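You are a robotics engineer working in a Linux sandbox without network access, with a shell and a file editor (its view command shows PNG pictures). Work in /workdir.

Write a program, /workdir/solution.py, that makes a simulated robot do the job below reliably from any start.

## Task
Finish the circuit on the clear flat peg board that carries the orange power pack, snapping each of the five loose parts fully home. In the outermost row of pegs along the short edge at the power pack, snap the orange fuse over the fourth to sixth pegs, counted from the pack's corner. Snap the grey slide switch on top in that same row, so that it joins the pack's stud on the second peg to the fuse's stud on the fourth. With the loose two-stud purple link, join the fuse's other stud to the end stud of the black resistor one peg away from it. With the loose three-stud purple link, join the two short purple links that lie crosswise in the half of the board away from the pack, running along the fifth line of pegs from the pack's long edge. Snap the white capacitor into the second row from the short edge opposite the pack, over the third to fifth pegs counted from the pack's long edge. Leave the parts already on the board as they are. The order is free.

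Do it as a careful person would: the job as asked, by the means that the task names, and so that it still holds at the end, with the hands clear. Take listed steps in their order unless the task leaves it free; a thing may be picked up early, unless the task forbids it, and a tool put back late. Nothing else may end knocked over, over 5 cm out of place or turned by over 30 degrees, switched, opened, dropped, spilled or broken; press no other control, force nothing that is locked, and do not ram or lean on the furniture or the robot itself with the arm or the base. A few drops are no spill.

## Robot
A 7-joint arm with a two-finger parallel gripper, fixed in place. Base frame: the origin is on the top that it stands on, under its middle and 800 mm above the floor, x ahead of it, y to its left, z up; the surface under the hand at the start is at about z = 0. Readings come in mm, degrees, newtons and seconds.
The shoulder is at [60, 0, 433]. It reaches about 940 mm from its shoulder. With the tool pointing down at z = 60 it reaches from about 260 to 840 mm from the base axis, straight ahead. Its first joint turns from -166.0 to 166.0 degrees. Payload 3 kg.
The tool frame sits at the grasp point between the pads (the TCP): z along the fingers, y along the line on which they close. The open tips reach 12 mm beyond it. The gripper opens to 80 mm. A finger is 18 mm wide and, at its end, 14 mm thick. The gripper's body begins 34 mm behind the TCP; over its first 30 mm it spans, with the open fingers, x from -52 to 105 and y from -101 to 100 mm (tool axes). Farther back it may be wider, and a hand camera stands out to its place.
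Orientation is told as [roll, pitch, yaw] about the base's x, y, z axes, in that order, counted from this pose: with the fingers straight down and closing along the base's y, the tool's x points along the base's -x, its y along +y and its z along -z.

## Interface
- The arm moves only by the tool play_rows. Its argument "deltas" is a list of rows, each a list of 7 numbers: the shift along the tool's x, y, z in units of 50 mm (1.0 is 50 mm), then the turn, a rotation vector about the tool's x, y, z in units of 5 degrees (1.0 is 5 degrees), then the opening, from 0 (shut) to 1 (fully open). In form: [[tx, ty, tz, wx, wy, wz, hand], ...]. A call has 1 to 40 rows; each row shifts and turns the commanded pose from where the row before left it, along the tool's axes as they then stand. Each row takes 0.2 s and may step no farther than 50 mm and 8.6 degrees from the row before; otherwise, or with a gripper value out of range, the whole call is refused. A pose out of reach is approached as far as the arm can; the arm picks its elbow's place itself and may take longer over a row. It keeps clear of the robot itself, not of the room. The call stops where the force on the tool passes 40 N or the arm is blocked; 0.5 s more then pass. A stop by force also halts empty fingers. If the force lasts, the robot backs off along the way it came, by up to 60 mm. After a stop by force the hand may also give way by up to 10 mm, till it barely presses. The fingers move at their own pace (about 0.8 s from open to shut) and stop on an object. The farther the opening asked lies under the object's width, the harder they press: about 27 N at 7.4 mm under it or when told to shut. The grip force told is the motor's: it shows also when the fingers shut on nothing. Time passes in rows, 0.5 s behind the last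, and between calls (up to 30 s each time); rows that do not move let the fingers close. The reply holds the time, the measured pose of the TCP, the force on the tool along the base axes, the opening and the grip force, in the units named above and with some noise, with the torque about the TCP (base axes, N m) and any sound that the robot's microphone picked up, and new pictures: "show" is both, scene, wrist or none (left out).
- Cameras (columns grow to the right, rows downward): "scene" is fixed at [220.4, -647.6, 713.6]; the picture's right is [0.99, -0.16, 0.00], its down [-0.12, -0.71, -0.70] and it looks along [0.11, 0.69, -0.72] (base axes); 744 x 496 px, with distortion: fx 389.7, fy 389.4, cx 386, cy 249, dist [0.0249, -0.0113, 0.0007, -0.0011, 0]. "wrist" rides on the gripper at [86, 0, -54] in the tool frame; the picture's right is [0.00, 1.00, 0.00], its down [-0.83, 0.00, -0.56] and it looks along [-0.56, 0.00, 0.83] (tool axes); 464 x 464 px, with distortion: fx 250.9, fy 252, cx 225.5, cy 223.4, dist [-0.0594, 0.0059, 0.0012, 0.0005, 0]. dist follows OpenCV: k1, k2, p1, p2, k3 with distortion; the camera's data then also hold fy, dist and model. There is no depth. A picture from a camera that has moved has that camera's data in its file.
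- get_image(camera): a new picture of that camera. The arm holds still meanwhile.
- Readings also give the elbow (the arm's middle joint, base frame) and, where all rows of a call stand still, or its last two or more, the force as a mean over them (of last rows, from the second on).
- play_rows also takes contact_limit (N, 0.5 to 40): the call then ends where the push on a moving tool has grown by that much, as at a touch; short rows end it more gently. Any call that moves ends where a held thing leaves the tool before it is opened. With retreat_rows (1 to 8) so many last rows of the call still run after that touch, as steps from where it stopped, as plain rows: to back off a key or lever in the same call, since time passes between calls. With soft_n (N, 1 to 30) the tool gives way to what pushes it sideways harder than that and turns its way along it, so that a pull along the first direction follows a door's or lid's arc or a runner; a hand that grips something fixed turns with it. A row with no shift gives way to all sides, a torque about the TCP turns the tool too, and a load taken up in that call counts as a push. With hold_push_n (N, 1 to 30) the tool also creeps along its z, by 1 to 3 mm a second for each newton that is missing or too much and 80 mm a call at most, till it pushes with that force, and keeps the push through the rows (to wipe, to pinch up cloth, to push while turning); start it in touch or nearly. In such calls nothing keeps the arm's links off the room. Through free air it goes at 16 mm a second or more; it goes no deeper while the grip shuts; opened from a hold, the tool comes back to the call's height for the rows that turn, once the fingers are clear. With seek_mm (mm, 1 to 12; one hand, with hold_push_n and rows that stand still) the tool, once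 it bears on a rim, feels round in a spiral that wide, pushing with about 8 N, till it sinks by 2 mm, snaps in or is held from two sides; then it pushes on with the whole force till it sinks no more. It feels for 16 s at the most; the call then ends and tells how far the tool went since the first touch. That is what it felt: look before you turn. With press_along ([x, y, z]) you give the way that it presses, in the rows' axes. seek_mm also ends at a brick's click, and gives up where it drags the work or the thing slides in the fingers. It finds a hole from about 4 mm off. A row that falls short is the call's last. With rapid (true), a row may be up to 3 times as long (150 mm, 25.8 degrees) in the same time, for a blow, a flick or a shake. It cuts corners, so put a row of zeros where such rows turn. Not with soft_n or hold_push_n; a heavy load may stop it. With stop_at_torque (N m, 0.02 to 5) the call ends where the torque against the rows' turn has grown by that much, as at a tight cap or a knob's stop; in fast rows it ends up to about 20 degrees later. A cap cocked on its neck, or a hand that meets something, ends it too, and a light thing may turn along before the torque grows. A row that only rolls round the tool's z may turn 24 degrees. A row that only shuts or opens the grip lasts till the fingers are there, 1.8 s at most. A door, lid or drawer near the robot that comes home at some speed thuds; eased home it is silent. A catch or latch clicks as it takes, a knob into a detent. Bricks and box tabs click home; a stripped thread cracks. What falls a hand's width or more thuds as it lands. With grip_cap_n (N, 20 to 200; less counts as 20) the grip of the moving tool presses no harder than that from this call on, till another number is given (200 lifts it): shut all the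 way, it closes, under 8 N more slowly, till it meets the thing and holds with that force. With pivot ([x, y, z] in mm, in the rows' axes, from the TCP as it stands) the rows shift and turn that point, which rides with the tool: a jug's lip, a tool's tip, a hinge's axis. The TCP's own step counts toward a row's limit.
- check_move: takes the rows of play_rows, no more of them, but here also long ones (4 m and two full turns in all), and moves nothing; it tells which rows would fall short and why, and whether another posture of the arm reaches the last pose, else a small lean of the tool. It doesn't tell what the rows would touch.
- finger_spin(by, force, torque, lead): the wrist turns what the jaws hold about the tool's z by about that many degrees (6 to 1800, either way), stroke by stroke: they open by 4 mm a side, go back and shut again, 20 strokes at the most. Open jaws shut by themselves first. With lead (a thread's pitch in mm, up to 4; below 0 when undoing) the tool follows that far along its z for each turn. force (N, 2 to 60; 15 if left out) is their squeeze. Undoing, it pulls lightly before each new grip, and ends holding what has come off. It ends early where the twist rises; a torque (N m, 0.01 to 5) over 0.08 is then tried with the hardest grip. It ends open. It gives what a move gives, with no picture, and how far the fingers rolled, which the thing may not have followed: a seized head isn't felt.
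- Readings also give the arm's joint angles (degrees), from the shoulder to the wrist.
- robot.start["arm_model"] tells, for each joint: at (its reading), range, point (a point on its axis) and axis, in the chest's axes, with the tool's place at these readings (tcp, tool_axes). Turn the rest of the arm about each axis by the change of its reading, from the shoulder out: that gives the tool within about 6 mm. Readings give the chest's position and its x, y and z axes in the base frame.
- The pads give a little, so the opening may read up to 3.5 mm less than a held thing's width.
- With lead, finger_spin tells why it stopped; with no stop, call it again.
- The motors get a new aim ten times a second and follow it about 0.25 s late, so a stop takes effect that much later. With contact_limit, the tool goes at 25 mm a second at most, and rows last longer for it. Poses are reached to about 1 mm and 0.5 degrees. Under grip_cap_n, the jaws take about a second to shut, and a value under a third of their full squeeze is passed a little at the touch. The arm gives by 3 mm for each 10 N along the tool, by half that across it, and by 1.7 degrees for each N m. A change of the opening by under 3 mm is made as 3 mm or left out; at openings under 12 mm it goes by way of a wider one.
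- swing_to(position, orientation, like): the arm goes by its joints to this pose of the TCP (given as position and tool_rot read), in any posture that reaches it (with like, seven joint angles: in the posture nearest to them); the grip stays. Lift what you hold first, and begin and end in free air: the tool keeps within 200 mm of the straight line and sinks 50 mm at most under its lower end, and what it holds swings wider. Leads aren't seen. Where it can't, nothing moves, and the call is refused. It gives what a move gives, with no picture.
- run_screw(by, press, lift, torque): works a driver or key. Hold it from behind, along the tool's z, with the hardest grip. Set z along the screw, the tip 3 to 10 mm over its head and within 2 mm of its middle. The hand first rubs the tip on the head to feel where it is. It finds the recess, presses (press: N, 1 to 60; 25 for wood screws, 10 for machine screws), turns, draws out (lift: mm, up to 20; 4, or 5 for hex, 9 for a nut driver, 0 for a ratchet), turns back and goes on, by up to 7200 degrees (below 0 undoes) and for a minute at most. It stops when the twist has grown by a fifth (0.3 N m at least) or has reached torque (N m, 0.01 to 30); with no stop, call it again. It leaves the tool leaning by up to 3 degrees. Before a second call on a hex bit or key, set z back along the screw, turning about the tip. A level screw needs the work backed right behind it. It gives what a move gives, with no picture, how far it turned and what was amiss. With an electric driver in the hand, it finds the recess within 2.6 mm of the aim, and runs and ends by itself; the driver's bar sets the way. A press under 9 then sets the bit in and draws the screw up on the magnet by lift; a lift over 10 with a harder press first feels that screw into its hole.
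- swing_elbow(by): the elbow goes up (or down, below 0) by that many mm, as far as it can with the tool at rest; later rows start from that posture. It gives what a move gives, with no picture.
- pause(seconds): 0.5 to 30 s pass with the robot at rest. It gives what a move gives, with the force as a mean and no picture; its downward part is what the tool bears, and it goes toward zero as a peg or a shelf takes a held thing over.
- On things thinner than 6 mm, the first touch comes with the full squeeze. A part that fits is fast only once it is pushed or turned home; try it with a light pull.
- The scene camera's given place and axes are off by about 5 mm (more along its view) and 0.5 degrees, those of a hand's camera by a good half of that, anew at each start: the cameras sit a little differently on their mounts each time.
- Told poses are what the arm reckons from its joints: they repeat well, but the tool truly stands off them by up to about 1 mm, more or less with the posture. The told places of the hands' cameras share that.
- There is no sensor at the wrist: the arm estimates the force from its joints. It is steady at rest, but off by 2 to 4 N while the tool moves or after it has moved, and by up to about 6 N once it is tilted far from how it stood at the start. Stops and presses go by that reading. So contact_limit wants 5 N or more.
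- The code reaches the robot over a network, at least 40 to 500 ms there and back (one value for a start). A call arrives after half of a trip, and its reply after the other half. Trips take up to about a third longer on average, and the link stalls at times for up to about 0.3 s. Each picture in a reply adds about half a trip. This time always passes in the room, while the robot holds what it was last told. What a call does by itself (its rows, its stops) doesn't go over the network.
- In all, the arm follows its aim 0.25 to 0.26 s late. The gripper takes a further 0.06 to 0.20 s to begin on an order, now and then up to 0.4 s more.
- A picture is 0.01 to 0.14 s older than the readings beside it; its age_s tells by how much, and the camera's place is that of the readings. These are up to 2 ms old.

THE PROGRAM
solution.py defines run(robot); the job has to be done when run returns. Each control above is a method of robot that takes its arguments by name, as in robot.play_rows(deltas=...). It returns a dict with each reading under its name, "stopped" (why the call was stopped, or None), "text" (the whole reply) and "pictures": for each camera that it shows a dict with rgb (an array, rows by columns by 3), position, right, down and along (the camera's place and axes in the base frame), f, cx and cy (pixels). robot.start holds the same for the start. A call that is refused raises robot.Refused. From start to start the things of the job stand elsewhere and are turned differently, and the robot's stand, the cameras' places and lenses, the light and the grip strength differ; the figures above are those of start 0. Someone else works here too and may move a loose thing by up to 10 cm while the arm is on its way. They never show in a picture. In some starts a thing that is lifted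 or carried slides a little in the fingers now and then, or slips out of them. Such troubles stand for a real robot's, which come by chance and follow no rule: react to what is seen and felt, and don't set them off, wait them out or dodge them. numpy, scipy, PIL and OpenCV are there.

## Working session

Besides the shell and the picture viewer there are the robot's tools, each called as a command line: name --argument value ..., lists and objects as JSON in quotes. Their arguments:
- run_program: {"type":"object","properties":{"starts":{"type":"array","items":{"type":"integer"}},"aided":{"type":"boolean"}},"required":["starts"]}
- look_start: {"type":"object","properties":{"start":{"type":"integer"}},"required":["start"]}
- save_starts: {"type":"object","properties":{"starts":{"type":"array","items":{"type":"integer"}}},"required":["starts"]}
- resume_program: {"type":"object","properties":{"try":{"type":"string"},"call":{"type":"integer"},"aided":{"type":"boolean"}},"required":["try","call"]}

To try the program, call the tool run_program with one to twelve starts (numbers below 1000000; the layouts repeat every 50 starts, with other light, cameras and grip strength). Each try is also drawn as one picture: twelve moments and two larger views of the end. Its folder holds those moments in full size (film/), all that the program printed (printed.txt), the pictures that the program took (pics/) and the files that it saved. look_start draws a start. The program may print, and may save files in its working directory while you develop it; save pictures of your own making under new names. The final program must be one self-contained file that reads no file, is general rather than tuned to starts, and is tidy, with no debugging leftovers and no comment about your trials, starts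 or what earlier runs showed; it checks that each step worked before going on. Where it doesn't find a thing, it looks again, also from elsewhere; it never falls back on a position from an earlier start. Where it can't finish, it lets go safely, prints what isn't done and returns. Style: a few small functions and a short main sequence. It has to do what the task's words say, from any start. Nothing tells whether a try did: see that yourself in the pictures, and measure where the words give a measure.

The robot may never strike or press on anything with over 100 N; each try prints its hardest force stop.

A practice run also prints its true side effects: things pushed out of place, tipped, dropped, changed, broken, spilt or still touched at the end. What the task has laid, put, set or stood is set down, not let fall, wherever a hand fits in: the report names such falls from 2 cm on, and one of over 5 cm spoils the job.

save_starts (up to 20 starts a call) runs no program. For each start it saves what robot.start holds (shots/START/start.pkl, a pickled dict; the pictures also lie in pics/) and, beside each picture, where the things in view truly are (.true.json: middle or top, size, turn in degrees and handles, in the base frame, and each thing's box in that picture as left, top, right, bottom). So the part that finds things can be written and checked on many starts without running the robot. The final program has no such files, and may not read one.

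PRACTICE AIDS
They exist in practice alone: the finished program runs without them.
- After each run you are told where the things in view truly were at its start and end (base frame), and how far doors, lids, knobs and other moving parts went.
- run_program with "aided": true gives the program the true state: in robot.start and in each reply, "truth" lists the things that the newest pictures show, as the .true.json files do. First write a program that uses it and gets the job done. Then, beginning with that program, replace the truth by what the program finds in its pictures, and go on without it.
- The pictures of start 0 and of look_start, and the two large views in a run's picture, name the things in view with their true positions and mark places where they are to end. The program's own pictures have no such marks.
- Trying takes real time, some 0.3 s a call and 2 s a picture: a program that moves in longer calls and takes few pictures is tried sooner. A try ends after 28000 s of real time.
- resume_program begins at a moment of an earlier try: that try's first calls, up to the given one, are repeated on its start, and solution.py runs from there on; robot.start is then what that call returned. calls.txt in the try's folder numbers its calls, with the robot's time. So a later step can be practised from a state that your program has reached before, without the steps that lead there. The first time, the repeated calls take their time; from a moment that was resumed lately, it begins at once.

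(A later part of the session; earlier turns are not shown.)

run_program --starts '[0,2,4,7,14]' --aided true

```text
start 0: the program ran to its end; ended at 135 s after 79 calls; force stops 0; side effects: none; picture: runs/012_start0/film.png
truly, at the start (base frame, mm): circuit board middle [457.0, -135.0, 4.0], turned -166.0 degrees; short link middle [478.0, -101.0, 17.0], turned -166.0 degrees; short link middle [447.0, -152.0, 10.0], turned -166.0 degrees; tapped resistor middle [488.0, -142.0, 10.0], turned -166.0 degrees; short link middle [396.0, -121.0, 17.0], turned -166.0 degrees; short link middle [433.0, -213.0, 10.0], turned -166.0 degrees; tapped resistor middle [406.0, -162.0, 10.0], turned -166.0 degrees; jack plug middle [517.0, -41.0, 35.0], turned -166.0 degrees; lower medium link middle [474.0, -88.0, 10.0], turned -166.0 degrees; short link middle [410.0, -60.0, 17.0], turned -166.0 degrees; lead middle [524.0, -7.0, 43.0]; tapped resistor middle [413.0, -74.0, 10.0], turned -166.0 degrees; short link middle [481.0, -57.0, 10.0], turned -166.0 degrees; resistor module middle [386.0, -80.0, 10.0], turned -166.0 degrees; power pack middle [501.0, -23.0, 16.0], turned -166.0 degrees; upper medium link middle [270.0, -50.0, 5.0], turned -90.0 degrees
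truly, at the end (base frame, mm): circuit board middle [457.0, -135.0, 4.0], turned -166.0 degrees; upper medium link middle [270.0, -50.0, 5.0], turned -90.0 degrees; short link middle [270.0, 70.0, 5.0], turned -90.0 degrees; resistor module middle [386.0, -80.0, 10.0], turned -166.0 degrees; short link middle [410.0, -60.0, 17.0], turned -166.0 degrees; short link middle [396.0, -121.0, 17.0], turned -166.0 degrees; tapped resistor middle [413.0, -74.0, 10.0], turned -166.0 degrees; tapped resistor middle [406.0, -162.0, 10.0], turned -166.0 degrees; lower medium link middle [474.0, -88.0, 10.0], turned -166.0 degrees; short link middle [447.0, -152.0, 10.0], turned -166.0 degrees; short link middle [481.0, -57.0, 10.0], turned -166.0 degrees; short link middle [478.0, -101.0, 17.0], turned -166.0 degrees; jack plug middle [517.0, -41.0, 35.0], turned -166.0 degrees; power pack middle [501.0, -23.0, 16.0], turned -166.0 degrees; short link middle [433.0, -213.0, 10.0], turned -166.0 degrees; lead middle [524.0, -7.0, 43.0]
setback 30 the three-stud link isn't where it was expected
setback 35 a pose is out of reach
setback 39 a pose is out of reach
setback 43 a pose is out of reach
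setback 47 a pose is out of reach
setback 51 a pose is out of reach
setback 55 a pose is out of reach
setback 59 a pose is out of reach
setback 63 a pose is out of reach
setback 67 a pose is out of reach
setback 71 a pose is out of reach
setback 75 a pose is out of reach
setback 79 a pose is out of reach
^^^
  File "solution.py", line 520, in look_from
    self.arm.travel(from_polar(np.clip(distance, 300, 730), bearing, height, twist), height)
    ~~~~~~~~~~~~~~~^^^^^^^^^^^^^^^^^^^^^^^^^^^^^^^^^^^^^^^^^^^^^^^^^^^^^^^^^^^^^^^^^^^^^^^^^
  File "solution.py", line 447, in travel
    self.rise(height)
    ~~~~~~~~~^^^^^^^^
  File "solution.py", line 443, in rise
    self.move(at_height(self.hand, height), within=5.0)
    ~~~~~~~~~^^^^^^^^^^^^^^^^^^^^^^^^^^^^^^^^^^^^^^^^^^
  File "solution.py", line 439, in move
    raise Setback("a pose is out of reach")
<run_path>.Setback: a pose is out of reach

start 2: the program ran to its end; ended at 808 s after 406 calls; force stops 0; side effects: none; picture: runs/012_start2/film.png
truly, at the start (base frame, mm): circuit board middle [608.0, -16.0, 4.0], turned -109.0 degrees; main switch middle [400.0, 273.0, 12.0], slid to 0.0 (shut 0.0, open 6.0); slide switch module middle [400.0, 270.0, 5.0], turned -90.0 degrees; fuse module middle [480.0, 270.0, 5.0], turned -90.0 degrees; short link middle [270.0, 170.0, 5.0], turned -90.0 degrees; capacitor module middle [560.0, 270.0, 6.0], turned -90.0 degrees; lead middle [537.0, 110.0, 43.0]; upper medium link middle [270.0, 50.0, 5.0], turned -90.0 degrees
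truly, at the end (base frame, mm): circuit board middle [607.0, -14.0, 4.0], turned -110.0 degrees; short link middle [590.0, 22.0, 17.0], turned -110.0 degrees; upper medium link middle [636.0, -55.0, 17.0], turned 69.0 degrees; short link middle [615.0, -32.0, 10.0], turned -110.0 degrees; short link middle [561.0, -57.0, 17.0], turned -110.0 degrees; tapped resistor middle [629.0, 8.0, 10.0], turned -110.0 degrees; lower medium link middle [577.0, 27.0, 10.0], turned -110.0 degrees; jack plug middle [562.0, 88.0, 35.0], turned -110.0 degrees; tapped resistor middle [600.0, -71.0, 10.0], turned -110.0 degrees; short link middle [518.0, -11.0, 17.0], turned -110.0 degrees; tapped resistor middle [531.0, -16.0, 10.0], turned -110.0 degrees; short link middle [658.0, -77.0, 10.0], turned -110.0 degrees; short link middle [556.0, 50.0, 10.0], turned -110.0 degrees; resistor module middle [522.0, -42.0, 10.0], turned -110.0 degrees; lead middle [537.0, 113.0, 43.0]; main switch middle [499.0, 59.0, 24.0], slid to 0.0 (shut 0.0, open 6.0)
truly, parts that move: main switch slides from 0 (shut) to 6 (open) mm: 0 at the start, 0 to 0 on the way, 0 at the end
setback 43 the board has moved
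setback 175 stopped in row 4: the held thing left the tool; the commanded pose is now the measured one
setback 220 the switch didn't snap home
setback 261 the switch isn't in sight
setback 288 the switch isn't in sight
setback 319 the switch isn't in sight
setback 346 the switch isn't in sight
setback 377 the switch isn't in sight
setback 404 the switch isn't in sight
left: ['switch', 'capacitor']

start 4: the program ran to its end; ended at 489 s after 313 calls; force stops 1, the hardest at 40 N; side effects: none; picture: runs/012_start4/film.png
truly, at the start (base frame, mm): circuit board middle [544.0, 656.0, 4.0], turned -171.0 degrees; slide switch module middle [130.0, 450.0, 5.0], turned 0.0 degrees; fuse module middle [130.0, 530.0, 5.0], turned 0.0 degrees; short link middle [230.0, 320.0, 5.0], turned 0.0 degrees; capacitor module middle [130.0, 610.0, 6.0], turned 0.0 degrees
truly, at the end (base frame, mm): circuit board middle [547.0, 655.0, 4.0], turned -172.0 degrees; upper medium link middle [525.0, 610.0, 17.0], turned 7.0 degrees; short link middle [515.0, 580.0, 10.0], turned -172.0 degrees; tapped resistor middle [494.0, 634.0, 10.0], turned -172.0 degrees; short link middle [535.0, 639.0, 10.0], turned -172.0 degrees; capacitor module middle [561.0, 558.0, 10.0], turned -173.0 degrees; short link middle [488.0, 675.0, 17.0], turned -172.0 degrees; tapped resistor middle [577.0, 645.0, 10.0], turned -172.0 degrees; short link middle [571.0, 687.0, 17.0], turned -172.0 degrees; resistor module middle [482.0, 717.0, 10.0], turned -172.0 degrees; tapped resistor middle [509.0, 721.0, 10.0], turned -172.0 degrees; lower medium link middle [569.0, 701.0, 10.0], turned -172.0 degrees; short link middle [507.0, 734.0, 17.0], turned -172.0 degrees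; short link middle [476.0, 758.0, 17.0], turned 9.0 degrees; short link middle [579.0, 731.0, 10.0], turned -172.0 degrees; jack plug middle [616.0, 743.0, 35.0], turned -172.0 degrees
truly, parts that move: main switch slides from 0 (shut) to 6 (open) mm: 0 at the start, 0 to 0 on the way, 0 at the end
setback 71 the board has moved
setback 99 the board has moved
left: []

start 7: the program ran to its end; ended at 1330 s after 670 calls; force stops 1, the hardest at 40 N; side effects: link f is still touched; picture: runs/012_start7/film.png
truly, at the start (base frame, mm): circuit board middle [352.0, -77.0, 4.0], turned 65.0 degrees; main switch middle [400.0, 323.0, 12.0], slid to 0.0 (shut 0.0, open 6.0); slide switch module middle [400.0, 320.0, 5.0], turned -90.0 degrees; short link middle [270.0, 220.0, 5.0], turned -90.0 degrees; fuse module middle [480.0, 320.0, 5.0], turned -90.0 degrees; upper medium link middle [270.0, 100.0, 5.0], turned -90.0 degrees; capacitor module middle [560.0, 320.0, 6.0], turned -90.0 degrees
truly, at the end (base frame, mm): circuit board middle [352.0, -77.0, 4.0], turned 65.0 degrees; upper medium link middle [352.0, -77.0, 185.0], turned -105.0 degrees; short link middle [365.0, -114.0, 17.0], turned 65.0 degrees; short link middle [345.0, -58.0, 10.0], turned 65.0 degrees; tapped resistor middle [327.0, -96.0, 10.0], turned 65.0 degrees; short link middle [401.0, -38.0, 17.0], turned 65.0 degrees; lower medium link middle [378.0, -120.0, 10.0], turned 65.0 degrees; jack plug middle [387.0, -183.0, 35.0], turned 65.0 degrees; tapped resistor middle [363.0, -20.0, 10.0], turned 65.0 degrees; short link middle [440.0, -88.0, 17.0], turned 65.0 degrees; tapped resistor middle [427.0, -82.0, 10.0], turned 65.0 degrees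; short link middle [307.0, -9.0, 10.0], turned 65.0 degrees; short link middle [397.0, -145.0, 10.0], turned 65.0 degrees; resistor module middle [439.0, -56.0, 10.0], turned 65.0 degrees; lead middle [410.0, -210.0, 43.0]; power pack middle [411.0, -182.0, 16.0], turned 65.0 degrees
truly, parts that move: main switch slides from 0 (shut) to 6 (open) mm: 0 at the start, 0 to 0 on the way, 0 at the end
setback 45 stopped in row 2: the force on the tool passed its limit at 40 N (the readings are from after the stop); the commanded pose is now the measured one
setback 50 a pose is out of reach
setback 121 a pose is out of reach
setback 188 the three-stud link isn't in sight
setback 247 the three-stud link isn't in sight
setback 311 the three-stud link isn't in sight
setback 371 the three-stud link isn't in sight
setback 430 the three-stud link isn't in sight
setback 490 the three-stud link isn't in sight
setback 549 the three-stud link isn't in sight
setback 609 the three-stud link isn't in sight
setback 668 the three-stud link isn't in sight
left: ['three-stud link', 'fuse', 'two-stud link', 'switch', 'capacitor']

start 14: the program ran to its end; ended at 287 s after 152 calls; force stops 0; side effects: none; picture: runs/012_start14/film.png
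truly, at the start (base frame, mm): circuit board middle [847.0, 85.0, 4.0], turned -103.0 degrees; short link middle [530.0, 205.0, 5.0], turned -45.0 degrees; main switch middle [549.0, 370.0, 12.0], slid to 0.0 (shut 0.0, open 6.0); slide switch module middle [552.0, 368.0, 5.0], turned -45.0 degrees; fuse module middle [608.0, 424.0, 5.0], turned -45.0 degrees; upper medium link middle [615.0, 120.0, 5.0], turned -45.0 degrees; capacitor module middle [665.0, 481.0, 6.0], turned -45.0 degrees; lead middle [761.0, 202.0, 43.0]; power pack middle [766.0, 174.0, 16.0], turned -103.0 degrees; jack plug middle [790.0, 180.0, 35.0], turned -103.0 degrees; short link middle [759.0, 76.0, 17.0], turned -103.0 degrees; short link middle [788.0, 141.0, 10.0], turned -103.0 degrees
truly, at the end (base frame, mm): circuit board middle [846.0, 85.0, 4.0], turned -103.0 degrees; short link middle [758.0, 77.0, 17.0], turned -103.0 degrees; short link middle [806.0, 37.0, 17.0], turned -103.0 degrees; tapped resistor middle [772.0, 74.0, 10.0], turned -103.0 degrees; short link middle [826.0, 119.0, 17.0], turned -103.0 degrees; jack plug middle [790.0, 181.0, 35.0], turned -103.0 degrees; resistor module middle [766.0, 47.0, 10.0], turned -103.0 degrees; short link middle [725.0, 56.0, 17.0], turned 77.0 degrees; main switch middle [731.0, 144.0, 25.0], slid to 0.0 (shut 0.0, open 6.0); lower medium link middle [812.0, 122.0, 10.0], turned -103.0 degrees; short link middle [788.0, 142.0, 10.0], turned -103.0 degrees; slide switch module middle [730.0, 141.0, 17.0], turned -103.0 degrees; lead middle [762.0, 203.0, 43.0]; fuse module middle [717.0, 87.0, 10.0], turned -103.0 degrees; short link middle [857.0, 68.0, 10.0], turned -103.0 degrees; tapped resistor middle [847.0,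 27.0, 10.0], turned -103.0 degrees
truly, parts that move: main switch slides from 0 (shut) to 6 (open) mm: 0 at the start, 0 to 0 on the way, 0 at the end
setback 148 the board can't be brought into reach
setback 149 the board can't be brought into reach
setback 149 the board can't be brought into reach
setback 149 the board can't be brought into reach
setback 149 the board can't be brought into reach
setback 149 the board can't be brought into reach
setback 149 the board can't be brought into reach
setback 149 the board can't be brought into reach
setback 149 the board can't be brought into reach
left: ['three-stud link', 'capacitor']
```

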